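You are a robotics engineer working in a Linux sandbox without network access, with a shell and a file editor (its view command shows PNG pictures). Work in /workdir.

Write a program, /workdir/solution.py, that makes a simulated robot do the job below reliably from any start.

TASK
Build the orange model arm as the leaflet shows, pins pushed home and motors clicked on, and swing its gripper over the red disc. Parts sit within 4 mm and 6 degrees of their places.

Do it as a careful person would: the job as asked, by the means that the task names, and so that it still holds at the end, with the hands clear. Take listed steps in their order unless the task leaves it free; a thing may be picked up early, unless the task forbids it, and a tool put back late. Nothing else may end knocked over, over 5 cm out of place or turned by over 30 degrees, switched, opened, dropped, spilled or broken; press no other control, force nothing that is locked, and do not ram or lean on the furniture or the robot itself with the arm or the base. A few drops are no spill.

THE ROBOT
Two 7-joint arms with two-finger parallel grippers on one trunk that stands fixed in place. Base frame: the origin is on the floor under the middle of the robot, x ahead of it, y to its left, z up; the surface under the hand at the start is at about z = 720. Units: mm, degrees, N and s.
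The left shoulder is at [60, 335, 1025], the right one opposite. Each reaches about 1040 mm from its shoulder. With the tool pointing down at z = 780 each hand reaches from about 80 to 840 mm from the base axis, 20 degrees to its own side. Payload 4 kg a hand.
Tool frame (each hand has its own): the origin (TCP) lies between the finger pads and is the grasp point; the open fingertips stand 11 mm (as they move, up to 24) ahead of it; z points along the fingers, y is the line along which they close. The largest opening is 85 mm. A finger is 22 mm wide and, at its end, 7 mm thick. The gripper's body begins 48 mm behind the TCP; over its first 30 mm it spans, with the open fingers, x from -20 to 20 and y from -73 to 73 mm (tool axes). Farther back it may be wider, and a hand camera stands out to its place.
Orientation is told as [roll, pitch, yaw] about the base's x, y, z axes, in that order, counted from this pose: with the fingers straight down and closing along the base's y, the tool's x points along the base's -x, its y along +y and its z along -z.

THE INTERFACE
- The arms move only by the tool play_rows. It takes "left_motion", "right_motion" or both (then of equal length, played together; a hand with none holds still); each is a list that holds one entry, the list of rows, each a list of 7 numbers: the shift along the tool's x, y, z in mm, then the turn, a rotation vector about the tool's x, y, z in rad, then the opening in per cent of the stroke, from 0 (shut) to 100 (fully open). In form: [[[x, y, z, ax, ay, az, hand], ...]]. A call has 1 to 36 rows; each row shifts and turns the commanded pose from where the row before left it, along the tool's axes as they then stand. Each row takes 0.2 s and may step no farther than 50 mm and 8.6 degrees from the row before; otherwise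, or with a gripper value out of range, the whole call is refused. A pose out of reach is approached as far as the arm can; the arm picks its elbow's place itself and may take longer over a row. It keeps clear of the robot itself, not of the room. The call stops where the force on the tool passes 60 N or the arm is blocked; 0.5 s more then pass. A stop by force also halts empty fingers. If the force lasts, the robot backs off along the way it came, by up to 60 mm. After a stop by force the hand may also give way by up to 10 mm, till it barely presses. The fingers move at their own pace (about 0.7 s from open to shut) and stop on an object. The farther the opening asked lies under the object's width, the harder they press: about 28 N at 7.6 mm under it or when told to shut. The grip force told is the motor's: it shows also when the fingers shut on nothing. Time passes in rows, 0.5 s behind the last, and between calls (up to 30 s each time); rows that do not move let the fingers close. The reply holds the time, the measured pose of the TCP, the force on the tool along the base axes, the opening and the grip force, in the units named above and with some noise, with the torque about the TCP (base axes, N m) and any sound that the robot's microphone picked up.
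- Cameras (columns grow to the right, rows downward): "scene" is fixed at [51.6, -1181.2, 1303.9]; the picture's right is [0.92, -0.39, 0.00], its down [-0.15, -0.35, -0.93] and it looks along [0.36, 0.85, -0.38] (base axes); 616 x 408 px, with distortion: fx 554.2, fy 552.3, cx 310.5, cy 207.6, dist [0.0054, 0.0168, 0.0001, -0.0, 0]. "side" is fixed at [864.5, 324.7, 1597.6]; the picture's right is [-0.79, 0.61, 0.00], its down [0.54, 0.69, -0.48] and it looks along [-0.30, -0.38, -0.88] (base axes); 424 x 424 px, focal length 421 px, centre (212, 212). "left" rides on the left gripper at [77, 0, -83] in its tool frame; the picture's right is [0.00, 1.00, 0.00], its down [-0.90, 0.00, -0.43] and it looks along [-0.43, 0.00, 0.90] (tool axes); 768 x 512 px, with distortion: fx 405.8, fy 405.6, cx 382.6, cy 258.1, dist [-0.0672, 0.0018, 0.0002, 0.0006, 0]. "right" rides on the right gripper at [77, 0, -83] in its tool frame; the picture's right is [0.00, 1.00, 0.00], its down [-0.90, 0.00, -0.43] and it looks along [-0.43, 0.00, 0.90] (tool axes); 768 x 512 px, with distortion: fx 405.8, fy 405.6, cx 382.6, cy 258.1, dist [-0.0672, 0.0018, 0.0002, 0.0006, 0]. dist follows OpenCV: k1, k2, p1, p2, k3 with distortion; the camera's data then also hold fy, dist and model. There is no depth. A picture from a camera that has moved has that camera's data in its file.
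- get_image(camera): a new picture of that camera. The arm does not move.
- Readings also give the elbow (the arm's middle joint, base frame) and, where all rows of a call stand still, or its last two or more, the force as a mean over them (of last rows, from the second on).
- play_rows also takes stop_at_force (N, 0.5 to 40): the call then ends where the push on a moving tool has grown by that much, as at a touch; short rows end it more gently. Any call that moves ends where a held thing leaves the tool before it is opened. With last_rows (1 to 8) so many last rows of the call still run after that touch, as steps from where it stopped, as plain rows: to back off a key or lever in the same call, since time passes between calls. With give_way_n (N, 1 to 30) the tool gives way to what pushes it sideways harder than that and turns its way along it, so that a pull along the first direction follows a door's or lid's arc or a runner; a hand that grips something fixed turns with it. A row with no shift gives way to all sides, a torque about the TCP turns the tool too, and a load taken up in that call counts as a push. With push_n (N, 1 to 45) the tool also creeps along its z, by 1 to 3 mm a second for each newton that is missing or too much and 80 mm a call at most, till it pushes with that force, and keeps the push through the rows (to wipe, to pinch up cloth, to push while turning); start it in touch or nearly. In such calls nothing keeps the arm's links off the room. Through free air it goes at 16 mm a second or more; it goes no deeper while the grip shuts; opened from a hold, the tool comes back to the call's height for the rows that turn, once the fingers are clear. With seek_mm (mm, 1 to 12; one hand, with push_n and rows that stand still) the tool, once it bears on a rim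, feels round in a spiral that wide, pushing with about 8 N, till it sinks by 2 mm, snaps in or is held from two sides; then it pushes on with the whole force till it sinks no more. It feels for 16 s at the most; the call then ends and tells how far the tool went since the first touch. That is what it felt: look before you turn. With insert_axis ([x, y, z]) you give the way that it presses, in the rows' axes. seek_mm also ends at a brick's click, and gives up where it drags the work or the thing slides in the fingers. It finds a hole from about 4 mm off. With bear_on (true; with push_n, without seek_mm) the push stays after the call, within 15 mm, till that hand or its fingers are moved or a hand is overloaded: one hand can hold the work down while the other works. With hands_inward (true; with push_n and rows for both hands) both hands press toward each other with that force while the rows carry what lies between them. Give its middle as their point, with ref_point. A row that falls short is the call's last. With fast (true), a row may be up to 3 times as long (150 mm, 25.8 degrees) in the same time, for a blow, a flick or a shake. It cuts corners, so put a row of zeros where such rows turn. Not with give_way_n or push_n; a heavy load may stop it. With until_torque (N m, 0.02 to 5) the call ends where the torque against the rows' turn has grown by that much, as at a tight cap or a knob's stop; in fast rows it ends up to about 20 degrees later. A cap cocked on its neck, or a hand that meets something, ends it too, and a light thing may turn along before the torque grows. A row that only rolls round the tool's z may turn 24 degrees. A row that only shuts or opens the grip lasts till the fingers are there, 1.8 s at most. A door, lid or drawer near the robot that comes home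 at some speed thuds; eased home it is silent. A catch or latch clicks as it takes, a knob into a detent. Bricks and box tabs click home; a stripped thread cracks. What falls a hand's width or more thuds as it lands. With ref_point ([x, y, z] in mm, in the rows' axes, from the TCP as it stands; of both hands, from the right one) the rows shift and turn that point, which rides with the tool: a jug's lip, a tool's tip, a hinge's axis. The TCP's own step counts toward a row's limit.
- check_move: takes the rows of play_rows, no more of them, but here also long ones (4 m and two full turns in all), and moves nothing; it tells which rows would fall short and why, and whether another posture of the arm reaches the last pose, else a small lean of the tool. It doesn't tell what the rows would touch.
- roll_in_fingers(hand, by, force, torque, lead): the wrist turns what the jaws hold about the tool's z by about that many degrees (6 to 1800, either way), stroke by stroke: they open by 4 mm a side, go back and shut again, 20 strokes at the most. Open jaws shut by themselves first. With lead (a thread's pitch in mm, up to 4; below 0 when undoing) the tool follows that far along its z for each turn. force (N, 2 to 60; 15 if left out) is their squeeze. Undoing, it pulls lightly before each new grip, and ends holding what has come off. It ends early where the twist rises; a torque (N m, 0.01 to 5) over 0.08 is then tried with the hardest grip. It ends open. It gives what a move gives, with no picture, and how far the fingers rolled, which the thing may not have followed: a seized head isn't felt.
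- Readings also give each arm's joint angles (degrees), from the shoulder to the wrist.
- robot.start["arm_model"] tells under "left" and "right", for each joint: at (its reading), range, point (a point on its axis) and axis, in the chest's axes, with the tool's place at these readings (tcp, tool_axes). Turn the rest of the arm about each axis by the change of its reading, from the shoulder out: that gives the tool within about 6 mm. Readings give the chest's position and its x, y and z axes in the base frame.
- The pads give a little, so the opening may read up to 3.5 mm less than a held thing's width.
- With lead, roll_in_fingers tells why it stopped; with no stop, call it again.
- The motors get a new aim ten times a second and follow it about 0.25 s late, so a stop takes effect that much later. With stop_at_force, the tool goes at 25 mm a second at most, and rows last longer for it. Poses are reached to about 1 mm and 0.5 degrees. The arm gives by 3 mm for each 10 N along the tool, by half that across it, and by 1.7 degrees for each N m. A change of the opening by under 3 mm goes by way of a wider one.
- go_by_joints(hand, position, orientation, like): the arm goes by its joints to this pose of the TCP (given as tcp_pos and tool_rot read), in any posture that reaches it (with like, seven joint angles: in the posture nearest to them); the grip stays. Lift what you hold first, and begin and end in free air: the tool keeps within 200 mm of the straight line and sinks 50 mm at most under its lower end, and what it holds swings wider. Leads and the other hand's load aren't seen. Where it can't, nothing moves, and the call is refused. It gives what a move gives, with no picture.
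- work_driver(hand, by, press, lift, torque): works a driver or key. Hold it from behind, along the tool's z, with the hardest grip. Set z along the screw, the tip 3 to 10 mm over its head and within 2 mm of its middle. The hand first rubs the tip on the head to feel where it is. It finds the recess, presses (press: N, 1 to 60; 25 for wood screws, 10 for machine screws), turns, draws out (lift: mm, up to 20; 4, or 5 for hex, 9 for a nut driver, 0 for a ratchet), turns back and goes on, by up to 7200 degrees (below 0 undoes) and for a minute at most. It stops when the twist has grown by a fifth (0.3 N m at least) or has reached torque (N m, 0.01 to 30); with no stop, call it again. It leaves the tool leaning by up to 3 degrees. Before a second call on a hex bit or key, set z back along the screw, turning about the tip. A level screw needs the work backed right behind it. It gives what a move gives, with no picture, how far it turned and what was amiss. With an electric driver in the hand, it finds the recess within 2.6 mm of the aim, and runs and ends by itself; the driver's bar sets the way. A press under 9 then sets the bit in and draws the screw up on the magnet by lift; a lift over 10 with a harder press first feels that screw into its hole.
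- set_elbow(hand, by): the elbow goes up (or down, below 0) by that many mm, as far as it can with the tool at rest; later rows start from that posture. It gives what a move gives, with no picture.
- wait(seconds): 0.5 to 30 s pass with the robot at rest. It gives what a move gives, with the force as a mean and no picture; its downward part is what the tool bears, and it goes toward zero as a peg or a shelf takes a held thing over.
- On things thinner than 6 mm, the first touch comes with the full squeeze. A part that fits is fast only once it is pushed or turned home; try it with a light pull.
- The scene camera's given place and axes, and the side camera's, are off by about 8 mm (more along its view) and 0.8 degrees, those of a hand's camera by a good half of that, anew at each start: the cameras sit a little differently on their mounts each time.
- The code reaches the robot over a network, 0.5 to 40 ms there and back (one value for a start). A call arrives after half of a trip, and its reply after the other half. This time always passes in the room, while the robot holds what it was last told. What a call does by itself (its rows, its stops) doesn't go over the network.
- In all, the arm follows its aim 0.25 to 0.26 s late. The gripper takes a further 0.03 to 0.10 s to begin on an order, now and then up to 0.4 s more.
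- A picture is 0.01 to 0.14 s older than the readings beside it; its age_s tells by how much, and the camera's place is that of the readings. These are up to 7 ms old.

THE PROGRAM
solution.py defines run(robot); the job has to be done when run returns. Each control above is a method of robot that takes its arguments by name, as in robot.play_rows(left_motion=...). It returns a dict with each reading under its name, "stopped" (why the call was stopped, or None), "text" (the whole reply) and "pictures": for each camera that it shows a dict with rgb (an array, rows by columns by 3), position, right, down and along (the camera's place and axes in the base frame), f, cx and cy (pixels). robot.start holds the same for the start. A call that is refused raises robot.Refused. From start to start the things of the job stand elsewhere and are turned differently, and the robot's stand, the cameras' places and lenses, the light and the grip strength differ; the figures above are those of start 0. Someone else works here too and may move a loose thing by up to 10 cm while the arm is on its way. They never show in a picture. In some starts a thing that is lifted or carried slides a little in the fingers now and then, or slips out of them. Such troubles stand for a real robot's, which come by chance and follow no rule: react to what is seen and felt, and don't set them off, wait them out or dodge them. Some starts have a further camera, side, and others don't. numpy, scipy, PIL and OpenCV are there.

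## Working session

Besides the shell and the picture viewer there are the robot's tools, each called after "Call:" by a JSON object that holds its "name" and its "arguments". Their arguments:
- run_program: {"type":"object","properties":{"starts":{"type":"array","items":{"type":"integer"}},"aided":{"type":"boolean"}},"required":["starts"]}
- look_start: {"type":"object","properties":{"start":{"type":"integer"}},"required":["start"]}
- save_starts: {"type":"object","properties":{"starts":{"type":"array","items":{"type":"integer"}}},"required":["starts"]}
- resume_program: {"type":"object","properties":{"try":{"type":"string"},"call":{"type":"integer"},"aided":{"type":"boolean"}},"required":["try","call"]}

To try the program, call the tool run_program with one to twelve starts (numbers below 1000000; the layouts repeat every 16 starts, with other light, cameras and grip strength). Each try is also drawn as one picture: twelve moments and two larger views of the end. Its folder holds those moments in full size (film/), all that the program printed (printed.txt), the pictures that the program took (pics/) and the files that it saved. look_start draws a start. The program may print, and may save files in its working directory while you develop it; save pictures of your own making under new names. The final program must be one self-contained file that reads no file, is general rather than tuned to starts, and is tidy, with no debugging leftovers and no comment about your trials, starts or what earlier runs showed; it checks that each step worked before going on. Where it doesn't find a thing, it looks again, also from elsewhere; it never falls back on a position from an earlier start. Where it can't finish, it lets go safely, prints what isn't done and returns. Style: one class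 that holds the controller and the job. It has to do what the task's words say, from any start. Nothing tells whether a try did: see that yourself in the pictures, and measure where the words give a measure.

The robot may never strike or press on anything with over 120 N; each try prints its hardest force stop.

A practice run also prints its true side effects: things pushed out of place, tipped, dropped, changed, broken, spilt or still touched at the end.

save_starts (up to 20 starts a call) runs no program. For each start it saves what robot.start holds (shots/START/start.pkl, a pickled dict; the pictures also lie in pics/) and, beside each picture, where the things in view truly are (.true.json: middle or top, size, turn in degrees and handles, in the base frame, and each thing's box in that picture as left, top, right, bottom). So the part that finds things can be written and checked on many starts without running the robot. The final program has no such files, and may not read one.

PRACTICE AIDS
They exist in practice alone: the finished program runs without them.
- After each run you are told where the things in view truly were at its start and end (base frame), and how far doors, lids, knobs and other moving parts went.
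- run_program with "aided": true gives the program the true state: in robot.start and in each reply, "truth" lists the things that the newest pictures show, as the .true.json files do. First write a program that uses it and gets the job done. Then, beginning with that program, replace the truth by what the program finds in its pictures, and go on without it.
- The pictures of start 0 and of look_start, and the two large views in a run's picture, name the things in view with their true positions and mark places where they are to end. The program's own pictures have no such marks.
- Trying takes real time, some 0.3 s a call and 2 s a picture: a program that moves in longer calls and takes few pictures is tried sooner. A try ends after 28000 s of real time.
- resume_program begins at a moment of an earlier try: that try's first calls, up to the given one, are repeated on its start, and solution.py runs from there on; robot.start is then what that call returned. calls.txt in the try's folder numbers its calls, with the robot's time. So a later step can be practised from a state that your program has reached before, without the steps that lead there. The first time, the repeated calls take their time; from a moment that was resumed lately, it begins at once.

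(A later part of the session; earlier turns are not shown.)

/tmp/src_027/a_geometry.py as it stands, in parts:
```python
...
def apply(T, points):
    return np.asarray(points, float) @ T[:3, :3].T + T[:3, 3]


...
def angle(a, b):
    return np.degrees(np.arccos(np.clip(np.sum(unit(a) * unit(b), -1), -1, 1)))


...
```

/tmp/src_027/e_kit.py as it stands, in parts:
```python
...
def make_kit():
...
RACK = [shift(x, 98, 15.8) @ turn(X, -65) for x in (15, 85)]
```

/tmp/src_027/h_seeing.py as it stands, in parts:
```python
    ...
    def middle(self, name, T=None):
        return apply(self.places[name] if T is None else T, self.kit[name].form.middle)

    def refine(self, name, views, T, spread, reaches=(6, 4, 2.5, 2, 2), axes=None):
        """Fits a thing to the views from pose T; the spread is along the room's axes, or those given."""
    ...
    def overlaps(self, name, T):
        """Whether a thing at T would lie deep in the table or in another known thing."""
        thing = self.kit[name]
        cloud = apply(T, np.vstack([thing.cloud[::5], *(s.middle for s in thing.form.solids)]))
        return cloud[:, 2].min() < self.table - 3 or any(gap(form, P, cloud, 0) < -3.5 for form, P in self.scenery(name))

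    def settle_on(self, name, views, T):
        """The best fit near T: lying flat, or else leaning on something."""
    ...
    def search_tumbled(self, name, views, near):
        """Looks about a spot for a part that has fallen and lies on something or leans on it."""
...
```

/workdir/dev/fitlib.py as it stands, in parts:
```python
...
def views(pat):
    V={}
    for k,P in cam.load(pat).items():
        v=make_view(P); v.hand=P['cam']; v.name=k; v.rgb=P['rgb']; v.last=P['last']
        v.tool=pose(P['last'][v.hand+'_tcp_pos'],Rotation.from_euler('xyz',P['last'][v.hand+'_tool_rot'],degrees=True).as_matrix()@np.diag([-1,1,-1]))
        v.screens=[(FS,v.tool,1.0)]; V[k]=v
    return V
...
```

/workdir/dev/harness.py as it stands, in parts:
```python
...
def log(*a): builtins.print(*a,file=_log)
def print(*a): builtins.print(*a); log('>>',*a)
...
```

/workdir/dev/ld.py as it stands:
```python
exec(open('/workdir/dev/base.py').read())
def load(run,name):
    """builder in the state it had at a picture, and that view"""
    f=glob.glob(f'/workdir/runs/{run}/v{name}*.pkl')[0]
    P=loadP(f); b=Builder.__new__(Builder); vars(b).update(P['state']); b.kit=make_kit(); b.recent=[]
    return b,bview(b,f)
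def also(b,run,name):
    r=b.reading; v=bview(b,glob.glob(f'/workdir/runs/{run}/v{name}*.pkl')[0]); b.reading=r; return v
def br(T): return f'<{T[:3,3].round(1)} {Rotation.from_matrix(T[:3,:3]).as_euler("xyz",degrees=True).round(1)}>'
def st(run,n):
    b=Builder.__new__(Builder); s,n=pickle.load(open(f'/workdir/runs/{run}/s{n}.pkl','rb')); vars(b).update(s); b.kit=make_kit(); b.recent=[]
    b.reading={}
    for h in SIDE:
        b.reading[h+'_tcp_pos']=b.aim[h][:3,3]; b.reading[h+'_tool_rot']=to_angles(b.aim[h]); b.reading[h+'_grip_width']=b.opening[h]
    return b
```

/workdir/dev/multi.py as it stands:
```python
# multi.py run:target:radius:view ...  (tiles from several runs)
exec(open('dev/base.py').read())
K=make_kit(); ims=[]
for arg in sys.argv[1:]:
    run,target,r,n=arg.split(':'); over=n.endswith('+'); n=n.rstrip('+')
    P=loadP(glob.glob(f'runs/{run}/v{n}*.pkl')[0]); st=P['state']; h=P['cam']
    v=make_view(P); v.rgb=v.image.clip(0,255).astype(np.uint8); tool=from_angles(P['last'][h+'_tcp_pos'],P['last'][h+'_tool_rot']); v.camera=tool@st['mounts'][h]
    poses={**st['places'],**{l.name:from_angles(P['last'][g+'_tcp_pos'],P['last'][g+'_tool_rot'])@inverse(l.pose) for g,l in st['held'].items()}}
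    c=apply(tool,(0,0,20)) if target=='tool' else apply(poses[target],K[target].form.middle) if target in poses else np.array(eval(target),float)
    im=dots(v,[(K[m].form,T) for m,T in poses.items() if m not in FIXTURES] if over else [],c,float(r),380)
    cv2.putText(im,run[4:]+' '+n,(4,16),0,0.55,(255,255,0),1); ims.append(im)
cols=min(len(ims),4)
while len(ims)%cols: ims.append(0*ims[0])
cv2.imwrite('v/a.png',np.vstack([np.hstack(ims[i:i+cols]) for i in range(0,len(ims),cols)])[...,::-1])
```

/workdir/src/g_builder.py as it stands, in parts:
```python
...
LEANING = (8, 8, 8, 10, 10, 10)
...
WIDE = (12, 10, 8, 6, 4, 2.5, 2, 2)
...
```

```bash
cd /workdir && cat src/f_search.py
```

```text
# ---------------------------------------------------------------- finding things in pictures

SIGHTS = np.array([(np.sqrt(1 - z * z) * np.cos(2.39996 * k), np.sqrt(1 - z * z) * np.sin(2.39996 * k), z)
                   for k, z in enumerate(np.linspace(-0.99, 0.99, 100))], np.float32)
UNSEEN = np.array(8 * [0.2] + 5 * [0.4], np.float32)


def ramp(value, low, high):
    return np.clip((value - low) / (high - low), 0, 1)


def paint_layers(image, usual):
    """How well each pixel fits each paint. Glare washes colours out, so pale pixels count a little for them."""
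    hue, rich, bright = cv2.split(cv2.cvtColor(image / usual, cv2.COLOR_RGB2HSV))
    dull = ramp(rich * np.minimum(bright, 1), 0.3, 0.18)
    washed = 0.25 * ramp(rich, 0.25, 0.12) * ramp(bright, 1.0, 1.2)
    coloured = [np.maximum(washed, ramp(abs((hue - middle + 180) % 360 - 180), width + 8, width)
                           * ramp(rich, least, least + 0.12) * ramp(bright, 0.15, 0.3))
                for middle, width, least in ((26, 14, 0.22), (352, 12, 0.14), (218, 18, 0.1))]
    return np.dstack(coloured + [dull * ramp(bright, 0.85, 0.6), dull * ramp(bright, 0.3, 0.5)])


def edge_layers(image):
    """How well each pixel lies near an edge in each of eight directions."""
    gx, gy = (cv2.Sobel(image, -1, *order, scale=1 / 8) for order in ((1, 0), (0, 1)))
    xx, yy, xy = (cv2.transform(product, np.full((1, 3), 1 / 3)) for product in (gx * gx, gy * gy, gx * gy))
    strength, doubled = ramp(np.sqrt(xx + yy), 2.0, 8.0), np.arctan2(2 * xy, xx - yy)
    layers = [cv2.GaussianBlur(cv2.dilate(strength * ramp(np.cos(doubled - k * np.pi / 4), 0.5, 0.9), np.ones((2, 2))),
                               (0, 0), 0.9) for k in range(8)]
    return np.dstack([layers[k] - 0.4 * layers[k - 4] for k in range(8)])


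def clues(view, shrink, others):
    """The edge and paint layers of the shrunk picture, and where neither the hands nor known things are in the way."""
    if shrink not in view.levels:
        image = cv2.resize(view.image, None, fx=1 / shrink, fy=1 / shrink, interpolation=cv2.INTER_AREA)
        view.levels[shrink] = np.dstack([edge_layers(image), paint_layers(image, view.light)]).astype(np.float16)
    layers = view.levels[shrink].astype(np.float32)
    free = np.pad(np.ones(np.subtract(layers.shape[:2], 2), np.uint8), 1)
    for form, T, *_ in view.screens + others:
        C = inverse(view.camera) @ T
        for s in form.solids:
            points = apply(C, s.points)
            if points[:, 2].max() > 20:
                rim = cv2.convexHull((pixels(view, points[points[:, 2] > 20]) / shrink).astype(np.int32))
                cv2.polylines(free, [rim], True, 0, 2)
                if s.paint != "navy":
                    cv2.fillConvexPoly(free, rim, 0)
    layers[free == 0] = UNSEEN
    return layers, free.astype(np.float32)


def templates(thing, sights):
    """Edge points, their directions, painted points and their paints, of a thing as seen from each of the SIGHTS."""
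    for sight in set(sights.tolist()) - thing.drawn:
        eye = thing.form.middle + 350 * SIGHTS[sight]
        line = outline(thing.form, eye, thing.form.radius / 15)
        share = np.cumsum(line.weight * (1 + line.rim))
        edge = np.searchsorted(share, (np.arange(40) + 0.5) / 40 * share[-1])
        some = np.arange(0, len(thing.cloud), len(thing.cloud) // 100)
        shown = some[~hidden(thing.form, thing.cloud[some], eye)]
        shown = shown[np.linspace(0, len(shown) - 1, 12).astype(int)]
        for store, value in zip(thing.templates, (line.points[edge], line.along[edge], thing.cloud[shown],
                                                  8 + thing.paints[shown])):
            store[sight] = value
        thing.drawn.add(sight)
    return thing.templates


def look_up(layers, u, v, layer=0):
    rows, columns, depth = np.atleast_3d(layers).shape
    u, v = np.clip(u, 0, columns - 1).astype(np.int32), np.clip(v, 0, rows - 1).astype(np.int32)
    return layers.ravel()[(v * columns + u) * depth + layer]


def projector(view, shrink):
    """The matrix that takes points of the room to homogeneous pixels of the shrunk picture."""
    lens = np.eye(4)
    lens[:2, :3] = np.c_[np.diag(view.focal), view.centre + 0.5] / shrink
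    return lens @ inverse(view.camera)


def likeness(view, shrink, layers, thing, poses):
    """How well the picture shows the thing at each of the poses."""
    P = projector(view, shrink)[:3].astype(np.float32) @ poses
    eyes = np.einsum("nji,nj->ni", poses[:, :3, :3], view.camera[:3, 3].astype(np.float32) - poses[:, :3, 3])
    sights = np.argmax((eyes - thing.form.middle.astype(np.float32)) @ SIGHTS.T, 1)
    points, along, painted, paint = templates(thing, sights)

    def project(stored, which, weight=1):
        return np.moveaxis(P[which, :, :3] @ stored[sights[which]].swapaxes(1, 2) + weight * P[which, :, 3:], 1, 0)

    u, v, depth = project(painted, slice(None))
    score = look_up(layers, u / depth, v / depth, paint[sights]).mean(1)
    good = score > 0.3
    (u, v, depth), (du, dv, dz) = project(points, good), project(along, good, 0)
    u, v = u / depth, v / depth
    direction = (np.arctan2(du - u * dz, v * dz - dv) * np.float32(8 / np.pi) + 8.5).astype(np.int32) & 7
    score[good] = look_up(layers, u, v, direction).mean(1) * (0.3 + 0.7 * score[good])
    return score * good


def prospects(views, thing, middles, shrink, others):
    """The spots, the most promising first, where a thing's middle may be, and a function that scores poses at them."""
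    stacks, weights, promise = [], [], 0
    for view in views:
        layers, free = clues(view, shrink, list(others))
        P = projector(view, shrink).astype(np.float32)
        u, v, depth = P[:3, :3] @ middles.T.astype(np.float32) + P[:3, 3:]
        depth = np.maximum(depth, 50)
        u, v = u / depth, v / depth
        size = int(thing.form.radius * view.focal[0] / np.median(depth).clip(150, 400) / shrink) | 1
        shown, paint, edges = (cv2.blur(layer * free, (k * size, k * size), borderType=cv2.BORDER_CONSTANT) for layer, k in (
            (1, 2), (layers[..., 8 + thing.paint], 1), (np.maximum.reduce(cv2.split(layers)[:8]), 2)))
        shown = np.pad(shown[1:-1, 1:-1], 1)
        weights.append(look_up(shown, u, v) ** 2 * (300 / np.maximum(depth, 300)) ** 2)
        likely = np.sqrt(np.abs(paint * edges))
        promise += weights[-1] * look_up(likely / (cv2.blur(likely, (5 * size, 5 * size)) + 0.1), u, v)
        stacks.append(layers)
    weights = np.array(weights)
    order = np.argsort(-promise / (weights.sum(0) + 0.05))
    weights *= weights >= np.maximum(np.sort(weights, 0)[-3:][0], 0.03)

    def score(poses, spots):
        total, poses = np.zeros(len(poses)), poses.astype(np.float32)
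        for view, layers, weight in zip(views, stacks, weights[:, spots]):
            for some in np.array_split(np.nonzero(weight)[0], len(poses) // 4000 + 1):
                total[some] += weight[some] * likeness(view, shrink, layers, thing, poses[some])
        return total / (weights[:, spots].sum(0) + 0.05)

    return order, score


def distinct(thing, poses, scores, count, spacing):
    """The few best poses that differ from each other by the spacing."""
    best = []
    for k in np.argsort(-scores)[:150]:
        if scores[k] > 0.1 and len(best) < count and all(misfit(thing, poses[k], other) > spacing for other in best):
            best.append(poses[k])
    return best


def match(views, thing, turns, spots, shrink, others=(), effort=1, spacing=12):
    """Tries a thing in each of the turns, shifted to the most promising of the spots. Gives the likeliest poses."""
    order, score = prospects(views, thing, spots + apply(turns[0], thing.form.middle), shrink, others)
    order = order[:effort * min(30000 // len(turns), 6000)]
    poses, order = np.repeat(turns, len(order), 0), np.tile(order, len(turns))
    poses[:, :3, 3] += spots[order]
    return distinct(thing, poses, score(poses, order), 2 + 2 * effort, spacing)


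def match_tumbled(views, thing, spots, others):
    """The likeliest poses in any attitude: random ones about the spots, which climb from coarse pictures to fine."""
    def scattered(turns, middles):
        poses = np.tile(np.eye(4), (len(middles), 1, 1))
        poses[:, :3, :3], poses[:, :3, 3] = turns.as_matrix(), middles - turns.apply(thing.form.middle)
        return poses

    random, radius = np.random.default_rng(len(spots)), thing.form.radius
    coarse = 8 if radius > 100 else 4 if radius > 35 else 2
    order, score = prospects(views, thing, spots, coarse, others)
    homes = order[(1500 * random.random(300000) ** 2).astype(int)]
    turns, middles = Rotation.from_quat(random.normal(size=(len(homes), 4))), spots[homes]
    scores = score(scattered(turns, middles), homes)
    for count, shrink, stride in ((4000, coarse, 0.14), (2000, coarse, 0.08), (1000, coarse // 2, 0.06),
                                  (400, coarse // 2, 0.03), (200, 2, 0.02)):
        score, kept = prospects(views, thing, spots, max(shrink, 2), others)[1], np.repeat(np.argsort(-scores)[:count], 40)
        steps = random.normal(0, stride, (len(kept), 6)) * (np.arange(len(kept)) % 40 > 0)[:, None]
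        turns = turns[kept] * Rotation.from_rotvec(steps[:, 3:])
        middles, homes = middles[kept] + 0.5 * radius * steps[:, :3], homes[kept]
        scores = score(scattered(turns, middles), homes)
        best = scores.reshape(-1, 40).argmax(1) + 40 * np.arange(count)
        turns, middles, homes, scores = turns[best], middles[best], homes[best], scores[best]
    return distinct(thing, scattered(turns, middles), scores, 8, radius / 5)


def misfit(thing, A, B):
    """How far (mm) the ends of a thing lie apart between two poses, whichever way round it looks the same."""
    ends = thing.form.middle + np.vstack([np.eye(3), -np.eye(3)]) * thing.form.reach
    if thing.is_round:
        return np.linalg.norm(apply(A, ends[[2, 5]]) - apply(B, ends[[2, 5]]), axis=1).max()
    return min(np.linalg.norm(apply(A, ends) - apply(B @ twin, ends), axis=1).max() for twin in thing.twins)


def edge_hits(view, line):
    """From 0 to 1, how well the picture bears out each edge point."""
    offset, strength = find_edges(view, line, 2.5)
    at, along = line.uv + offset[:, None] * line.normal, line.normal[:, ::-1] * (0.5, -0.5)
    askew = np.sqrt(np.mean((sample(view.image, at + along) - sample(view.image, at - along)) ** 2, 1))
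    return ramp(strength, 1.5, 5) * ramp(abs(offset) / line.zoom, 1.8, 0.8) * ramp(askew / (strength + 1), 0.7, 0.35)


def marks_seen(views, form, T):
    """How well the views bear out the marks on a shape's faces; with none in sight, as well as by chance."""
    hits, weights = [0.25], [5.0]
    for view in views:
        line = trace(view, form, T)
        if len(line.uv) >= 8:
            hits.extend(edge_hits(view, line))
            weights.extend(line.weight * (line.owner < 0))
    return np.average(hits, weights=weights)


def rate(views, thing, T, others=()):
    """From 0 to 1, how well the views bear out a thing at pose T, and how much of it they show."""
    scores, shares = [], []
    for view in views:
        line = trace(view, thing.form, T, others)
        if len(line.uv) < 8:
            continue
        some = np.arange(0, len(thing.cloud), len(thing.cloud) // 200)
        some = some[~hidden(thing.form, thing.cloud[some], inverse(line.C)[:3, 3])]
        uv = pixels(view, apply(line.C, thing.cloud[some]))
        shown = inside(view, uv) & ~covered(view, apply(T, thing.cloud[some]), others)
        if shown.any():
            paints = paint_layers(sample(view.image, uv[shown][None]), view.light)[0]
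            colour = paints[np.arange(len(paints)), thing.paints[some[shown]]].mean()
            scores.append(np.average(edge_hits(view, line), weights=line.weight * (1 + line.rim)) * min(1, 0.25 + colour))
            shares.append(shown.mean())
    shares = np.array(shares) ** 2
    return (np.dot(scores, shares) / (shares.sum() + 0.04), np.sqrt(shares.sum())) if scores else (0.0, 0.0)


def calibrate(views, things, mounts, reach, seen=None):
    """One step of fitting the cameras' mounts and the poses of things that lie on the table, all together.

    things: shape and pose of each. seen: where each view shows the first thing, while the views still disagree.
    Gives the mounts, the poses, and how much higher the table lies.
    """
    hands, blocks, offsets, weights = list(mounts), [], [], []
    for (v, view), (k, (form, T)) in itertools.product(enumerate(views), enumerate(things)):
        P = seen[v] if seen else T
        line = trace(view, form, P, things[:k] + things[k + 1:])
        if len(line.uv) > 8:
            row = edge_equations(view, line, reach)
            by_pose = row.by_shape @ np.kron(np.eye(2), T[:3, :3].T)
            blocks.append(np.hstack([row.by_camera * (hand == view.hand) for hand in hands] + [by_pose[:, 2:3]]
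                                    + [by_pose[:, [0, 1, 5]] * (each == k) for each in range(len(things))]))
            offsets.append(row.offset + row.by_shape @ to_step(inverse(T) @ P))
            weights.append(row.weight / np.sqrt(1 + len(line.uv) / 60))
    information = np.diag(1 / np.array(2 * [5, 5, 5, 0.01, 0.01, 0.01] + [10] + len(things) * [20, 20, 0.2]) ** 2)
    change = robust_step(np.vstack(blocks), np.concatenate(offsets), np.concatenate(weights), information,
                         np.zeros(len(information)), 10 if seen else reach / 2.5)
    poses = [pose(T[:3, 3] + (x, y, change[12]), turn(Z, np.degrees(yaw))[:3, :3] @ T[:3, :3])
             for (_, T), (x, y, yaw) in zip(things, change[13:].reshape(-1, 3))]
    return {hand: mounts[hand] @ from_step(change[6 * k:]) for k, hand in enumerate(hands)}, poses, change[12]
```

```bash
cd /workdir && python3 dev/multi.py "028_start83:(664,262,739):55:564" "028_start83:(664,262,739):55:567" "028_start83:(664,262,739):55:561" "028_start83:(664,262,739):55:600+" "028_start86:(502,38,763):70:182" "028_start86:(502,38,763):70:185" "028_start86:(502,38,763):70:191" "028_start86:(502,38,763):70:197+"
```

```text
(no output)
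```

View /workdir/v/a.png

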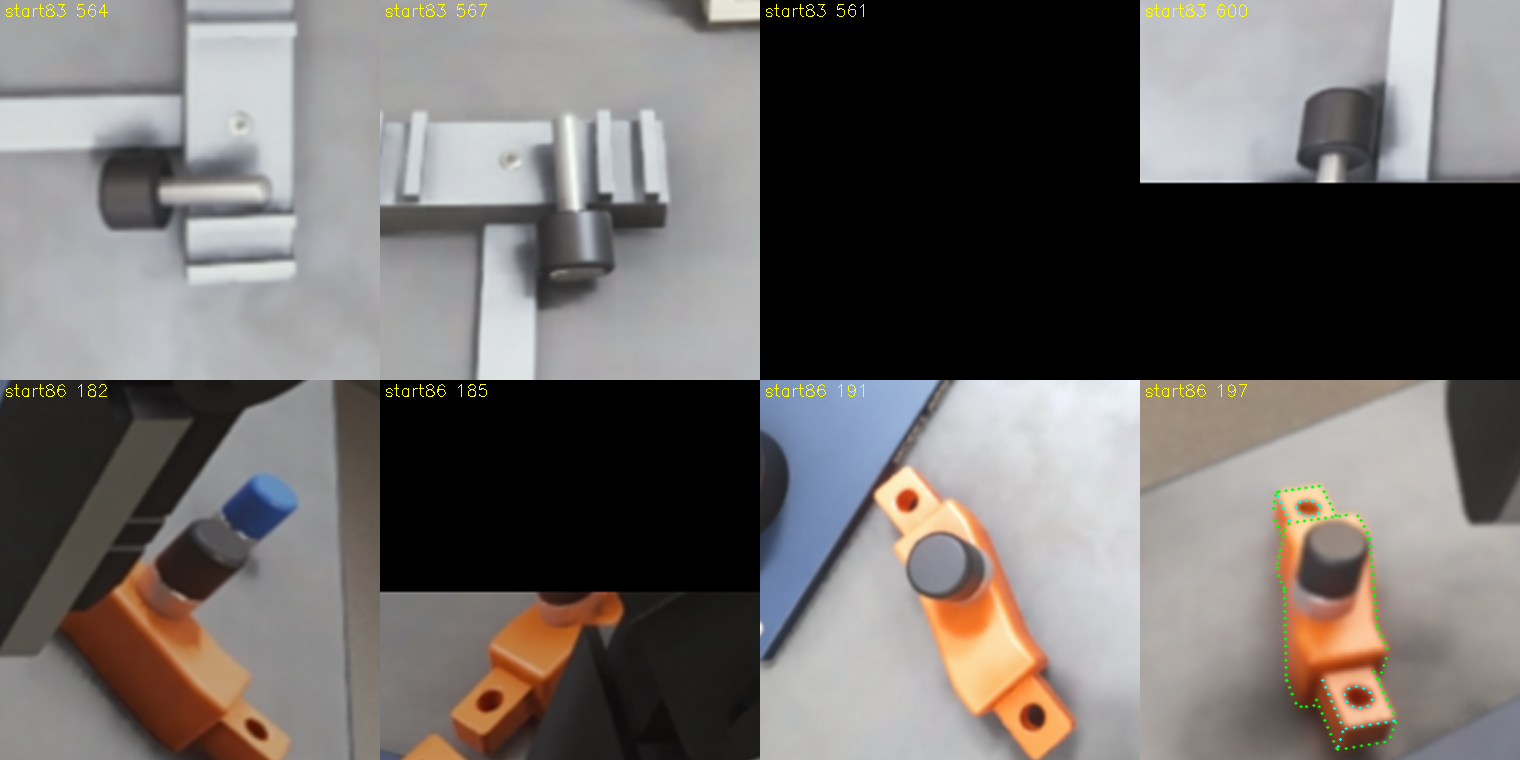

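```bash
cd /workdir && cat src/d_parts.py src/e_kit.py
```

```text
# ---------------------------------------------------------------- the shapes of the kit and of the hand

def plate_shape():
    screws = [mark(circle(3.8, 10.5, (x, y)), Z) for x in (-45, 185) for y in (-50, 50)]
    return shape([block((-55, 195), (-60, 60), (0, 10), "navy", 1.2), drum(10, (10, 30), "steel", 2.8),
                  drum(6, (10, 24), "steel", 2.3, at=(145, 0))], screws)


def stand_shape():
    rails = [block((x - 1.5, x + 1.5), (102, 131), (14, 19), "steel") for x in (8, 22, 78, 92)]
    return shape([block((-22, 22), (-18, 18), (0, 24), "steel"), block((77, 113), (-17, 17), (0, 68), "steel"),
                  block((22, 77), (-12, 12), (0, 3.5), "steel"), block((42.5, 57.5), (12, 102), (0, 3.5), "steel"),
                  block((3, 97), (102, 131), (0, 14), "steel")] + rails,
                 [window((-11, 11), (-8, 8), 24), window((84, 106), (-10, 10), 68)])


def leaflet_shape():
    return shape([slab([(0, 5), (1.8, 4), (150.3, 261.2), (148.5, 262.2)], (-210, 210), "white"),
                  block((0, 193), (-210, 210), (0, 2), "white")])


def turret_shape():
    return shape([drum(29, (0, 24), "orange", 0.5), slab(arched((-15, 23), (24, 56), 5.2), (-16, 16), "orange"),
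                  block((-46, -24), (-14, 14), (12, 24), "orange", 1.7), drum(4.8, (24, 30), "steel", 1, at=(-33, 0))],
                 [window((-6.6, 14.6), (-7.5, 7.5), 56), bore(5, 4, 43, 16), mark(circle(9), -Z)])


def lower_arm_shape():
    ball = 3.2 * unit([v for v in itertools.product((-1, 0, 1), repeat=3) if any(v)])

    def piece(*stations):
        core = np.array([(x + dx, y, z) for x, z in stations for dx in (-13, 13) for y in (-10.6, 10.6)])
        return solid((core[:, None] + ball).reshape(-1, 3), "orange", False)

    solids, holes = [piece((7, -23.7), (-7, 23.7))], []
    for s in (1, -1):
        solids += [piece((7 * s, -23.7 * s), (7 * s, -34.4 * s)),
                   block((7 * s - 10.2, 7 * s + 10.2), (-6.5, 6.5), sorted((-36 * s, -63.5 * s)), "orange", 1)]
        holes.append(bore(5, 7 * s, -50.5 * s, 6.5))
    return shape(solids, holes)


def forearm_shape():
    pegs = [drum(3, (25.5, 33), "steel", 1, at=(x, 0)) for x in (40, 118)]
    return shape([slab(arched((-20, 20), (0, 36), 6.9, 3.4), (-15.9, 15.9), "orange"),
                  block((-58, -18), (-14.3, 14.3), (0.5, 16.6), "steel", 2.4),
                  block((17, 141), (-12.2, 12.2), (6, 25.6), "orange", 2.2),
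                  block((138.4, 171.8), (-15.9, 15.9), (0.3, 26), "orange"), drum(4.8, (36, 44.5), "steel", 1)] + pegs,
                 [window((144.4, 165.8), (-9.7, 9.7), 26), bore(4.9, 0, 13.3, 15.9)])


def gripper_shape():
    claws = [slab([(2.1 * s, 0), (4.8 * s, 0), (8.9 * s, 22.4), (2.1 * s, 22.4)], (-4.8, 4.8), "black") for s in (-1, 1)]
    return shape([block((-14, 14), (-13, 13), (63, 80), "white", 1.5),
                  block((-10, 10), (-9, 9), (22.4, 64), "white", 1.2)] + claws)


def conduit_shape():
    bend = np.linspace(0, np.pi, 11)
    path = np.r_[[[39, 0, 12.5]], np.c_[39 * np.cos(bend), 0 * bend, 20.2 + 20.4 * np.sin(bend)], [[-39, 0, 12.5]]]
    rings = [apply(pose(p) @ aligned(Z, t), circle(5.4)) for p, t in zip(path, unit(np.gradient(path, axis=0)))]
    return shape([drum(8.8, (0, 12.5), "black", 0.5, at=(x, 0)) for x in (-39, 39)]
                 + [solid(np.vstack(pair), "black", False) for pair in zip(rings, rings[1:])])


def motor_shape(paint):
    return shape([drum(11.9, (11.2, 30.1), paint, 2.2), drum(11.9, (0, 11.2), "steel", 0.5)])


def pedestal_shape():
    return shape([drum(28.9, (0, 23.7), "black", 0.5), drum(8, (23.7, 46.3), "steel", 3)], [mark(circle(11), -Z)])


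def post_shape():
    return shape([drum(15, (0, 15.8), "steel", 0.5), drum(9, (15.8, 60), "steel", 0.5), drum(5, (60, 69), "steel", 1.7)])


def cradle_shape():
    return shape([drum(22.8, (0, 19.7), "steel", 0.5)], [mark(circle(17.5, 19.7), Z), mark(circle(6), -Z)])


def disc_shape(pattern=()):
    return shape([drum(29, (6.6, 18.5), "red", 0.4, 0.4), drum(16, (0, 6.6), "red")], pattern)


def pin_shape():
    return shape([drum(10.9, (-16.8, 0), "black", 1, 1.9), drum(4, (0, 31.4), "steel", 2.2)])


def fingertip(opening):
    """How far the fingertips stand ahead of the TCP."""
    return min(24.0, np.sqrt(57.15 ** 2 - (opening / 2 - 4.9) ** 2) - 32)


@functools.lru_cache(maxsize=None)
def hand_shape(opening):
    """Fingers, links, body, camera and wrist in the tool's axes, at a whole number of mm of opening."""
    half, tip = opening / 2, fingertip(opening)
    knuckle = np.interp(opening, (0, 28, 85), (62, 68, 72)), np.interp(opening, (0, 28, 85), (-62, -68, -88))
    links = [(11, [(half, tip), (half + 7, tip), (half + 7, tip - 38), (half, tip - 38)]),
             (9, [(half + 6, tip - 2), (half + 13.5, tip - 7), (half + 14, tip - 40), (half + 6, tip - 40)]),
             (19.5, [(half + 1, tip - 43), (half + 4, tip - 37), (half + 11, tip - 37), (half + 14, tip - 43),
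                     (20, -82), (6, -72)]),
             (13.5, [(half + 8, tip - 41), (half + 27, tip - 41), (half + 31, tip - 47), (knuckle[0], knuckle[1]),
                     (knuckle[0] - 5, knuckle[1] - 8), (30, -92)])]
    fingers = [solid([(x, s * y, z) for y, z in profile for x in (-width, width)], "black")
               for width, profile in links for s in (-1, 1)]
    return shape(fingers + [block((-20, 20), (-42, 42), (-101, -48), "black"), drum(46, (-350, -135), "white"),
                            drum(38, (-135, -98), "black"), block((-54, -28), (-17, 17), (-120, -82), "black"),
                            block((30, 99), (-15, 15), (-120, -84), "black"),
                            block((35, 80), (-45, 45), (-170, -135), "white")])


@functools.lru_cache(maxsize=None)
def hand_body(opening):
    return SimpleNamespace(form=hand_shape(opening), cloud=skin(hand_shape(opening), 4)[0])


# ---------------------------------------------------------------- the kit: how each part rests and is held

PAINTS = dict(orange=0, red=1, blue=2, navy=2, black=3, steel=4, white=4)
SINGLE = np.eye(4)[None]
ROUND = np.array([turn(Z, a) for a in range(0, 360, 15)])


def halves(axis):
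    return np.array([np.eye(4), turn(axis, 180)])


def hold(T, width, cost=0.0, spares=(20, 13, 7), square=None):
    """A tool pose in a part's axes: the width there, how poor a hold it is, and how much wider to open for it.

    square: what the pose becomes when a part that is taken with leaning fingers turns square to them.
    """
    return SimpleNamespace(pose=T, width=width, cost=cost, spares=spares, square=T if square is None else square)


def leaning(grips):
    """The good grips with the fingers leant to either side, which reaches a little farther."""
    return [hold(grip.pose @ shift(z=12) @ turn(X, lean) @ shift(z=-15), grip.width + 3, grip.cost, (17, 12),
                 grip.pose @ shift(z=-7)) for grip in grips if grip.cost < 2.5 for lean in (-16, 16)]


def list_grips(form, cloud, pinches, is_round):
    """Every way to hold a part."""
    grips = []
    for spot, closing, width, bites, cost in pinches:
        coaxial = is_round and closing is Z and not spot[0]
        for roll, degrees in itertools.product((0,) if is_round and closing is Y else (0, 180),
                                               (0,) if coaxial else range(0, 360, 15)):
            facing = pose(spot) @ aligned(Y, closing) @ turn(Y, degrees) @ turn(Z, roll)
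            for bite in bites:  # The least bites hold only aslant, with a corner of the pads.
                T = facing @ shift(z=bite - fingertip(width))
                if (bite > 2 or degrees % 90) and gap(hand_shape(round(width + 4)), T, cloud, 2) > 1.2:
                    grips.append(hold(T, width, cost + (max(bites) - bite) / 6))
    return grips


def part(form, paint, twins=SINGLE, downs=(-Z,), pinches=(), spacing=2.5):
    """A thing with its main paint and the turns that leave it unchanged.

    downs: the sides on which it can lie, the usual one first.
    pinches: spot, closing axis, width, how far the fingertips may reach past the spot, and how poor a hold that is.
    """
    cloud, paints = skin(form, spacing)
    return SimpleNamespace(form=form, paint=PAINTS[paint], twins=twins, is_round=twins is ROUND, cloud=cloud,
                           paints=np.array([PAINTS[p] for p in paints]), drawn=set(),
                           templates=[np.zeros((len(SIGHTS), *size), kind) for size, kind in (
                               ((40, 3), np.float32), ((40, 3), np.float32), ((12, 3), np.float32), ((12,), np.int32))],
                           rests=[shift(z=(form.points @ down).max()) @ aligned(down, -Z) for down in unit(downs)],
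                           grips=list_grips(form, cloud, pinches, twins is ROUND))


def make_kit():
    slant = (0.96, 0, 0.28)
    motor = [((0, 0, 19), Y, 24, (6, 10, 14), 0), ((0, 0, 11), Y, 24, (6, 9), 1), ((0, 0, 15), Y, 24, (1,), 2.5),
             ((0, 0, 3), Y, 24, (5,), 2.5), ((0, 0, 26), Y, 24, (5,), 2.5), ((0, 0, 15), Z, 30.1, (3,), 4)]
    pin = part(pin_shape(), "black", ROUND, [(0.975, 0, 0.22), X, -Z], [
        ((0, 0, -7), Y, 22, (4, 7), 0), ((0, 0, -10.5), Y, 22, (4.5, 7.5), 0), ((0, 0, -11.5), Y, 22, (3,), 1.2),
        ((0, 0, 23), Y, 8, (3,), 2), ((0, 0, -8), Y, 22, (0,), 3), ((0, 0, 7.3), Z, 48.2, (4,), 5)])
    return {
        "plate": part(plate_shape(), "navy", spacing=4),
        "stand": part(stand_shape(), "steel"),
        "leaflet": part(leaflet_shape(), "white", spacing=10),
        "forearm": part(forearm_shape(), "orange", SINGLE, [-Z, Y, -Y, (0.05, 0.54, 0.84), (0.05, -0.54, 0.84)], [
            ((0, 0, 20), Y, 32, (8, 14), 0), ((35, 0, 16), Y, 24.4, (6, 10), 0.7), ((80, 0, 16), Y, 24.4, (6, 10), 2),
            ((80, 0, 16), Z, 19.6, (6, 12), 3), ((-40, 0, 9), Y, 28.6, (5,), 3), ((-40, 0, 8.5), Z, 16, (5,), 4),
            ((155, 0, 13), Y, 31.8, (5,), 5)]),
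        "lower arm": part(lower_arm_shape(), "orange", halves(Y), [-Y, Y, (0.97, 0, 0.23), -Z], [
            ((-7, 0, 30), X, 32.4, (6, 9), 0.5), ((-6, 0, 26), Y, 27.6, (8, 14), 0), ((-7, 0, 52), Y, 13, (8, 12), 1),
            ((-7, 0, 52), X, 20.4, (4, 10), 1.5), ((0, 0, 0), slant, 31.1, (4, 9), 0),
            ((-3, 0, 10), slant, 31.1, (4, 9), 0), ((0, 0, 0), Y, 27.6, (6, 11), 0)]),
        "turret": part(turret_shape(), "orange", SINGLE,
                       [-Z, (0, 0.93, 0.37), (0, -0.93, 0.37), (0.98, 0, 0.22), (-0.7, 0, 0.72), Z], [
            ((4, 0, 42), Y, 32, (7, 13), 0), ((4, 0, 42), X, 38, (7, 13), 0.3), ((0, 0, 14), Y, 58, (5, 9), 1),
            ((0, 0, 14), (1, 1, 0), 58, (5, 9), 1), ((0, 0, 14), (1, -1, 0), 58, (5, 9), 1),
            ((0, 23, 12), Z, 24, (4.5,), 4), ((0, -23, 12), Z, 24, (4.5,), 4), ((-38, 0, 18), Y, 28, (5,), 4)]),
        "disc": part(disc_shape(), "red", ROUND, [-Z, Z, X], [
            ((0, 0, 12.5), Y, 58, (5, 8), 0), ((0, 0, 12.5), Y, 58, (2.5, 1), 3), ((23, 0, 12.5), Z, 12, (4.5,), 4)]),
        "blue motor": part(motor_shape("blue"), "blue", ROUND, [-Z, X, Z], motor),
        "pedestal": part(pedestal_shape(), "black", ROUND, [-Z, X, (0.71, 0, 0.7)], [
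            ((0, 0, 13), Y, 58, (5, 9), 0), ((0, 0, 35), Y, 16, (5, 9), 1.5), ((20, 0, 12), Z, 23.7, (6,), 4)]),
        "conduit": part(conduit_shape(), "black", halves(Z), [-Z, (0, -0.99, 0.12)], [
            ((0, 0, 40.6), Y, 10.8, (7, 13), 0), ((39, 0, 7), Y, 17.6, (4,), 2.5), ((0, 0, 40.6), Z, 10.8, (2.5,), 3),
            ((39, 0, 6), X, 17.6, (4, 1), 3)]),
        "shoulder pin": pin,
        "elbow pin": pin,
        "black motor": part(motor_shape("black"), "black", ROUND, [-Z, X, Z], motor),
        "gripper": part(gripper_shape(), "white", halves(Z), [-Z, (0, -1, -0.1), (-1, 0, -0.1), Z], [
            ((0, 0, 72), X, 28, (4, 6.5), 0), ((0, 0, 72), Y, 26, (4, 6.5), 0), ((0, 0, 76), X, 28, (4, 6.5), 0.7),
            ((0, 0, 76), Y, 26, (4, 6.5), 0.7), ((0, 0, 42), X, 20, (5, 9), 1), ((0, 0, 42), Y, 18, (5, 9), 1)]),
        "cradle": part(cradle_shape(), "steel", ROUND, [-Z, Z, X], [
            ((0, 0, 11), Y, 45.6, (4, 7), 0), ((0, 0, 10), Y, 45.6, (1,), 3), ((12, 0, 10), Z, 19.7, (6,), 4)]),
        "post": part(post_shape(), "steel", ROUND, [-Z, (0.99, 0, 0.14)], [
            ((0, 0, 45), Y, 18, (6, 12), 0), ((0, 0, 30), Y, 18, (6, 10), 0.5), ((0, 0, 8), Y, 30, (4, 9), 2),
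            ((0, 0, 40), Y, 18, (1,), 3)])}


# The flat, round parts look alike either way up: the pose turned over, and a shape with the marks that tell.
FACES = {"cradle": (shift(z=19.7) @ turn(X, 180), cradle_shape()),
         "disc": (shift(z=25.1) @ turn(X, 180), disc_shape([mark(circle(radius, 18.5), Z) for radius in (11.2, 21.4, 25.3)]))}


def step(name, parent, seat, depth, way=-Z, force=6, clicks=False, proud=0.0):
    """A step of the leaflet: the part's seat on its parent, how deep it goes and which way (in its own axes)."""
    return SimpleNamespace(name=name, parent=parent, seat=seat, depth=depth, way=way, force=force, clicks=clicks, proud=proud)


STEPS = [step("pedestal", "plate", shift(z=10), 20),
         step("post", "plate", shift(145, 0, 10), 14),
         step("turret", "pedestal", shift(z=23.8), 22.5),
         step("cradle", "post", shift(z=60), 9),
         step("black motor", "turret", shift(-33, 0, 24), 6, clicks=True),
         step("disc", "cradle", shift(z=13.1), 6.6),
         step("lower arm", "turret", shift(-3, 0, 93.6), 26),
         step("shoulder pin", "turret", shift(4, -16, 43) @ turn(X, -90), 24.4, Z, force=3, proud=7),
         step("forearm", "lower arm", shift(-7, 0, 37.6), 26),
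         step("blue motor", "forearm", shift(z=36), 8.5, clicks=True),
         step("elbow pin", "forearm", shift(0, -15.9, 13.3) @ turn(X, -90), 24.4, Z, force=3, proud=7),
         step("conduit", "forearm", shift(79, 0, 25.6), 7.4, force=3),
         step("gripper", "forearm", shift(155.6, 0, -37), 63, force=3)]
STEP = {each.name: each for each in STEPS}
RACK = [shift(x, 98, 15.8) @ turn(X, -65) for x in (15, 85)]
```

```bash
cd /workdir && cat > dev/t46.py <<'E'
__name__='x'
exec(open('dev/ld.py').read())
run='028_start83'; b,v=load(run,'567'); V=[also(b,run,k) for k in ('561','564','567')]
name='elbow pin'
for slot in RACK:
    S=b.places['stand']@slot; f=b.refine(name,V,S,(3,3,1,4,4,4)); print(br(S),br(f.pose),f.score,f.share)
    g=b.refine(name,V,f.pose,LEANING,WIDE); print('  lean',br(g.pose),g.score,g.share,b.middle(name,g.pose),b.overlaps(name,g.pose))
    g=b.settle_on(name,V,f.pose); print('  settle',br(g.pose),g.score,g.share,b.middle(name,g.pose),b.overlaps(name,g.pose))
t=time.time(); g=b.search_tumbled(name,V,np.array([671,309,720.])); print(g.score,g.pose is not None and b.middle(name,g.pose),time.time()-t)
E
python3 dev/t46.py; awk '/find\( elbow pin/,/recognise\( elbow pin \[v567l v573r\]/' runs/028_start83/log.txt | grep -v '#' | cut -c1-170 | tail -50
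```

```text
<[659.  315.2 735.6] [-65.  -0. -90.]> <[659.9 314.6 735.3] [-63.7  -0.3 -89.4]> 0.24767884784694985 1.4142135623730951
  lean <[664.4 314.7 734.3] [-64.5   0.2 -90.1]> 0.2968330771421584 1.3700536906057197 [670.97 314.72 737.48] True
  settle <[660.1 314.3 735.3] [-63.7  -0.3 -88.6]> 0.26636540934361824 1.4142135623730951 [666.64 314.5  738.49] False
<[659.  245.2 735.6] [-65.  -0. -90.]> <[659.5 245.  735.5] [-66.1  -0.7 -87.7]> 0.3471935033021426 1.4142135623730951
  lean <[663.3 244.5 730. ] [-66.9  -0.5 -89.5]> 0.424162158351516 1.338370412001275 [669.99 244.56 732.84] True
  settle <[665.2 244.6 729.6] [-59.5  -1.4 -87.7]> 0.43523279857496033 1.2846346568617841 [671.51 244.97 733.34] True
0.3399813233596377 [919.9  195.55 841.27] 9.234222173690796
     refine elbow pin 0.04 1.11 <[560.  129.  897.7] [ -89.5   -0.1 -116.6]> d [ 0.6  0.3 -0.1] [ 0.2 -0.7 -0. ]
     refine elbow pin 0.02 1.18 <[553.7 132.5 897.8] [ -89.7   -0.1 -117.1]> d [ 0.4  0.2 -0.3] [-0.  -0.1 -0. ]
     refine elbow pin 0.02 1.24 <[547.6 136.  897.7] [ -89.8   -0.1 -117.7]> d [ 0.1  0.3 -0.3] [-0.1  0.5  0. ]
     refine elbow pin 0.02 1.34 <[542.2 139.2 898.2] [ -89.4   -0.1 -116.7]> d [-0.3 -0.3  0.5] [ 0.3 -0.5 -0. ]
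     refine elbow pin 0.05 1.41 <[536.6 141.9 898. ] [ -90.    -0.1 -118. ]> d [-0.2 -0.1  1.2] [-0.2  0.8 -0. ]
    recognise( elbow pin [v548l v555r] ) = {pose=<[336.2 451.  730.7] [175.1  90.  178.7]> score=0.43 share=1.00} cpu 8.4
     refine elbow pin 0.23 1.04 <[458.1 271.5 829.9] [156.4  56.5  65. ]> d [0.7 1.5 2.5] [-7.2  0.1  0.1]
     refine elbow pin 0.28 1.03 <[456.2 269.4 832.6] [121.9 -21.   -3.1]> d [-1.1  1.7  5.4] [2.5 0.5 0.7]
     refine elbow pin 0.31 1.00 <[458.3 278.5 828.9] [ 147.9   72.5 -121.5]> d [-1.5  2.3 -2.9] [-1.1  1.8 -0.1]
     refine elbow pin 0.26 1.12 <[460.2 275.4 826.9] [ 155.5   63.3 -121.1]> d [-0.1  1.1 -4.5] [-0.2  1.7 -0.5]
     refine elbow pin 0.34 1.01 <[451.9 276.4 840.4] [120.6 -20.   -4.6]> d [-1.6  3.4  1. ] [ 1.3 -3.2 -0.2]
     refine elbow pin 0.43 1.00 <[449.9 278.9 843.7] [138.7  48.   43. ]> d [-7.2 -2.4 -5. ] [-5.3 -1.1 -0. ]
     refine elbow pin 0.26 1.00 <[518.8 151.5 736.2] [141.8  -4.2  41.9]> d [-4.9  1.5 -0.8] [0.1 3.8 0.4]
     refine elbow pin 0.29 1.09 <[460.8 275.9 826. ] [138.3  -7.1 144.4]> d [-3.7 -4.2 -2.3] [1.8 1.3 0.2]
    look_at( [343.5 451.5 730.7] 267.87 [v548l v555r] ) @555
       pic v561l
    =look_at [v561l] cpu 1.6
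    recognise( elbow pin [v548l v555r v561l] ) = {pose=<[871.7 328.1 730.7] [ 3.2 90.  66.3]> score=0.36 share=1.00} cpu 6.0
    look_at( [706.  340.1 719.8] 380 [v541r v548l v555r v561l] ) @561
       pic v564l
    =look_at [v564l] cpu 1.7
     refine elbow pin 0.01 0.75 <[566.6 126.2 897.9] [ -89.7   -0.1 -117.2]> d [0.1 0.1 0.1] [ 0.  -0.1  0. ]
     refine elbow pin 0.04 0.80 <[560.5 129.2 897.9] [ -89.8   -0.1 -117. ]> d [0.2 0.1 0.3] [-0.  -0.3  0. ]
     refine elbow pin 0.03 0.84 <[554.3 132.5 898.1] [ -89.8   -0.1 -117. ]> d [ 0.1 -0.1  0.2] [-0.  -0.2  0. ]
     refine elbow pin 0.01 0.89 <[548.  136.2 898.4] [ -89.6   -0.1 -117.1]> d [-0.3 -0.5 -0. ] [ 0.2 -0.1  0. ]
     refine elbow pin 0.00 0.97 <[541.7 139.  897.8] [ -89.9   -0.1 -117.4]> d [0.1 0.1 0. ] [-0.1  0.2  0. ]
     refine elbow pin 0.00 1.00 <[535.7 141.9 897.7] [ -89.8   -0.1 -117.6]> d [0.2 0.1 0.4] [-0.1  0.4  0. ]
    recognise( elbow pin [v561l v564l] ) = {pose=<[648.4 261.5 736.6] [-0.  -0.   0.1]> score=0.54 share=1.00} cpu 5.9
     refine elbow pin 0.28 1.00 <[955.8 183.2 814.2] [-50.3  64.8  91.3]> d [-0.9 -3.7  0.1] [-3.6 -3.6  0.5]
     refine elbow pin 0.25 1.00 <[943.8 189.6 824.3] [-56.2  57.7  83.6]> d [ 0.3 -2.9 -0.4] [ 0.5 -3.6  1.4]
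     refine elbow pin 0.30 1.00 <[960.1 180.  811. ] [  70.2   -4.1 -121.4]> d [ 0.5  6.  -1.1] [ 1.3  1.3 -0.2]
     refine elbow pin 0.32 1.00 <[926.9 196.1 836.5] [-66.7  18.2  58.6]> d [-0.5 -1.9 -1.5] [1.  1.9 0.5]
     refine elbow pin 0.20 1.00 <[968.  176.1 803.1] [-50.8 -68.7  14.7]> d [ 4.1 -0.5 -1.3] [-0.2 -4.7 -0.5]
     refine elbow pin 0.37 1.00 <[952.2 185.  818. ] [  69.1   29.4 -134.3]> d [-2.5  1.8 -1.8] [-2.3 -1.1 -0.8]
     refine elbow pin 0.29 1.00 <[965.7 178.5 805.9] [-57.3  64.9  82.9]> d [-1.1 -3.6 -1. ] [-1.6 -4.1 -0.3]
     refine elbow pin 0.19 1.00 <[943.6 188.8 819.8] [-82.5  66.8  61.9]> d [-0.  -1.7  1.4] [-6.7  2.1 -0.1]
    look_at( [648.4 261.5 743.9] 267.87 [v561l v564l] ) @564
       pic v567l
    =look_at [v567l] cpu 0.8
    recognise( elbow pin [v561l v564l v567l] ) = {pose=<[648.8 261.5 736.6] [-0.  -0.  -0.6]> score=0.48 share=1.41} cpu 6.3
    look_at( [ 466.2 -259.9  719.8] 380 [v555r v561l v564l v567l] ) @567
       pic v573r
    =look_at [v573r] cpu 1.4
     refine elbow pin 0.00 0.00 <[566.6 126.3 898. ] [ -89.7   -0.1 -117.2]> d [-0.  0.  0.] [ 0.  0. -0.]
     refine elbow pin 0.00 0.00 <[560.3 129.5 898. ] [ -89.7   -0.1 -117.2]> d [-0.  0.  0.] [ 0.  0. -0.]
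     refine elbow pin 0.00 0.00 <[554.1 132.7 898. ] [ -89.7   -0.1 -117.2]> d [0. 0. 0.] [ 0.  0. -0.]
     refine elbow pin 0.00 0.00 <[547.9 135.9 897.9] [ -89.7   -0.1 -117.2]> d [-0.  0.  0.] [ 0.  0. -0.]
     refine elbow pin 0.00 0.00 <[541.7 139.1 897.9] [ -89.7   -0.1 -117.2]> d [-0.  0.  0.] [ 0.  0. -0.]
     refine elbow pin 0.00 0.00 <[535.5 142.3 897.9] [ -89.7   -0.1 -117.2]> d [-0.  0.  0.] [ 0.  0. -0.]
    recognise( elbow pin [v567l v573r] ) = {pose=<[980.8 423.8 730.7] [ 10.   90.  -78.3]> score=0.41 share=1.00} cpu 7.2
```

```bash
cd /workdir && cat > dev/t47.py <<'E'
# collect fallen-part cases that don't lie flat
__name__='x'
exec(open('dev/ld.py').read())
import re
K=make_kit(); cases=[]
for d in sorted(glob.glob('runs/02[2-8]_*')):
    if not os.path.exists(d+'/log.txt'): continue
    txt=open(d+'/log.txt').read(); run=d[5:]
    S=sorted(int(x) for x in re.findall(r's(\d+)\.pkl',' '.join(os.listdir(d))))
    for m in re.finditer(r' find\( ([a-z ]+) \) @(\d+)\n(.*?)(=find|Stopped)',txt,re.S):
        name=m[1]; views=re.findall(r'pic v(\d+)[lr]',m[3])
        if m[4]!='=find' or not views: continue
        n=next((s for s in S if s>=int(views[-1])),None)
        if n is None: continue
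        s,_=pickle.load(open(f'{d}/s{n:03d}.pkl','rb'))
        if name not in s['places'] or name in s['built']: continue
        T=s['places'][name]; th=K[name]
        low=apply(T,th.form.points)[:,2].min()-s['table']
        tilt=min(angle((T@tw)[2,:3],r[2,:3]) for r in th.rests for tw in th.twins)
        if tilt>7 or (low>3 and abs(low-10)>2):
            cases.append((run,name,views,apply(T,th.form.middle))); print(run,name,len(views),f'low {low:.0f} tilt {tilt:.0f}',apply(T,th.form.middle).round())
cases.append(('028_start83','elbow pin','515 519 525 531 537 541 548 555 561 564 567 573 579'.split(),np.array([655.,262,738])))
cases.append(('028_start86','black motor','182 185 191 194 197 204 207'.split(),np.array([502.,38,763])))
pickle.dump(cases,open('dev/tumbled.pkl','wb'))
E
python3 dev/t47.py; grep -n 'pic\|find(' runs/028_start86/log.txt | sed -n '/find( black/,$p' | head -8;  grep -n 'pic\|find(' runs/028_start83/log.txt | sed -n '/find( elbow/,$p' | head -8
```

```text
022_start41 elbow pin 4 low -0 tilt 22 [570.  68. 736.]
023_start13 turret 8 low -1 tilt 27 [630.  86. 746.]
023_start2 shoulder pin 2 low -1 tilt 26 [666. 115. 738.]
023_start2 elbow pin 2 low -0 tilt 23 [665.  45. 738.]
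023_start2 cradle 6 low -1 tilt 21 [ 506. -210.  736.]
023_start4 turret 3 low -1 tilt 26 [496. 168. 750.]
023_start7 pedestal 3 low 10 tilt 23 [543.  25. 763.]
024_start1 cradle 3 low 0 tilt 8 [ 617. -446.  733.]
024_start1 elbow pin 2 low 0 tilt 22 [765.  95. 739.]
024_start1 elbow pin 2 low 0 tilt 22 [766.  95. 739.]
024_start1 elbow pin 2 low 0 tilt 25 [765.  95. 740.]
024_start10 turret 2 low 0 tilt 16 [576.  -3. 745.]
024_start10 turret 2 low 0 tilt 16 [577.  -2. 745.]
024_start10 turret 2 low 0 tilt 16 [576.  -2. 745.]
024_start10 turret 2 low 0 tilt 16 [576.  -2. 745.]
024_start10 turret 2 low 0 tilt 16 [576.  -2. 745.]
024_start10 turret 2 low 0 tilt 16 [576.  -2. 745.]
024_start10 turret 2 low 0 tilt 16 [576.  -2. 745.]
024_start10 turret 2 low 0 tilt 16 [576.  -2. 745.]
024_start10 turret 2 low 0 tilt 16 [576.  -2. 745.]
024_start11 pedestal 2 low 9 tilt 26 [641.  40. 763.]
024_start11 cradle 3 low 0 tilt 7 [ 584. -249.  733.]
024_start11 lower arm 2 low 1 tilt 22 [531.  16. 739.]
024_start13 turret 3 low 0 tilt 26 [738.  83. 747.]
024_start13 cradle 3 low 0 tilt 9 [ 518. -331.  734.]
024_start2 cradle 3 low 0 tilt 11 [ 499. -306.  734.]
024_start2 conduit 3 low 49 tilt 72 [993.  26. 816.]
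024_start4 disc 3 low 0 tilt 9 [ 427. -204.  731.]
024_start7 forearm 2 low 1 tilt 11 [578. -65. 763.]
024_start8 forearm 2 low 0 tilt 7 [ 739. -283.  738.]
024_start9 lower arm 2 low 1 tilt 15 [644.  70. 744.]
025_start50 disc 3 low 0 tilt 9 [ 519. -526.  732.]
025_start50 lower arm 2 low 0 tilt 11 [636.  94. 743.]
025_start50 elbow pin 2 low 0 tilt 23 [665.  44. 739.]
025_start51 cradle 3 low 0 tilt 9 [ 550. -142.  733.]
025_start51 shoulder pin 12 low 0 tilt 9 [510.  54. 732.]
025_start51 shoulder pin 16 low 66 tilt 1 [545. 122. 797.]
025_start52 pedestal 4 low 10 tilt 29 [588. -16. 764.]
025_start54 turret 2 low 0 tilt 14 [562. 142. 752.]
025_start54 cradle 3 low 10 tilt 12 [ 595. -104.  744.]
025_start54 cradle 3 low 8 tilt 14 [ 594. -105.  744.]
025_start54 disc 3 low 0 tilt 10 [ 662. -168.  732.]
025_start55 elbow pin 2 low -0 tilt 26 [665. 145. 739.]
025_start58 disc 3 low 0 tilt 12 [ 527. -313.  733.]
025_start58 disc 3 low 0 tilt 9 [ 524. -314.  732.]
025_start60 cradle 3 low 0 tilt 13 [ 607. -208.  735.]
025_start62 pedestal 2 low 0 tilt 17 [554.  75. 751.]
025_start62 disc 3 low 0 tilt 10 [ 527. -199.  732.]
025_start62 disc 3 low 0 tilt 9 [ 523. -198.  732.]
025_start63 lower arm 2 low 2 tilt 10 [ 658. -132.  742.]
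025_start63 turret 2 low 0 tilt 16 [470. -10. 745.]
027_start64 disc 3 low 0 tilt 13 [ 479. -364.  733.]
028_start80 cradle 3 low 0 tilt 8 [ 439. -215.  733.]
028_start81 disc 4 low 1 tilt 13 [ 666. -254.  736.]
028_start84 cradle 3 low 0 tilt 13 [ 506. -314.  735.]
028_start85 turret 2 low 0 tilt 12 [549.  -5. 755.]
028_start90 turret 4 low 0 tilt 26 [624.  59. 747.]
028_start91 turret 4 low 0 tilt 46 [490.  94. 755.]
294:  find( black motor ) @158
298:       pic v162l
306:       pic v166l
311:       pic v169l
327:       pic v176r
343:       pic v182l
348:       pic v185l
364:       pic v191r
1003:  find( elbow pin ) @505
1007:       pic v509l
1019:       pic v512l
1024:       pic v515l
1045:       pic v519l
1051:       pic v525r
1071:       pic v531l
1077:       pic v537r
```

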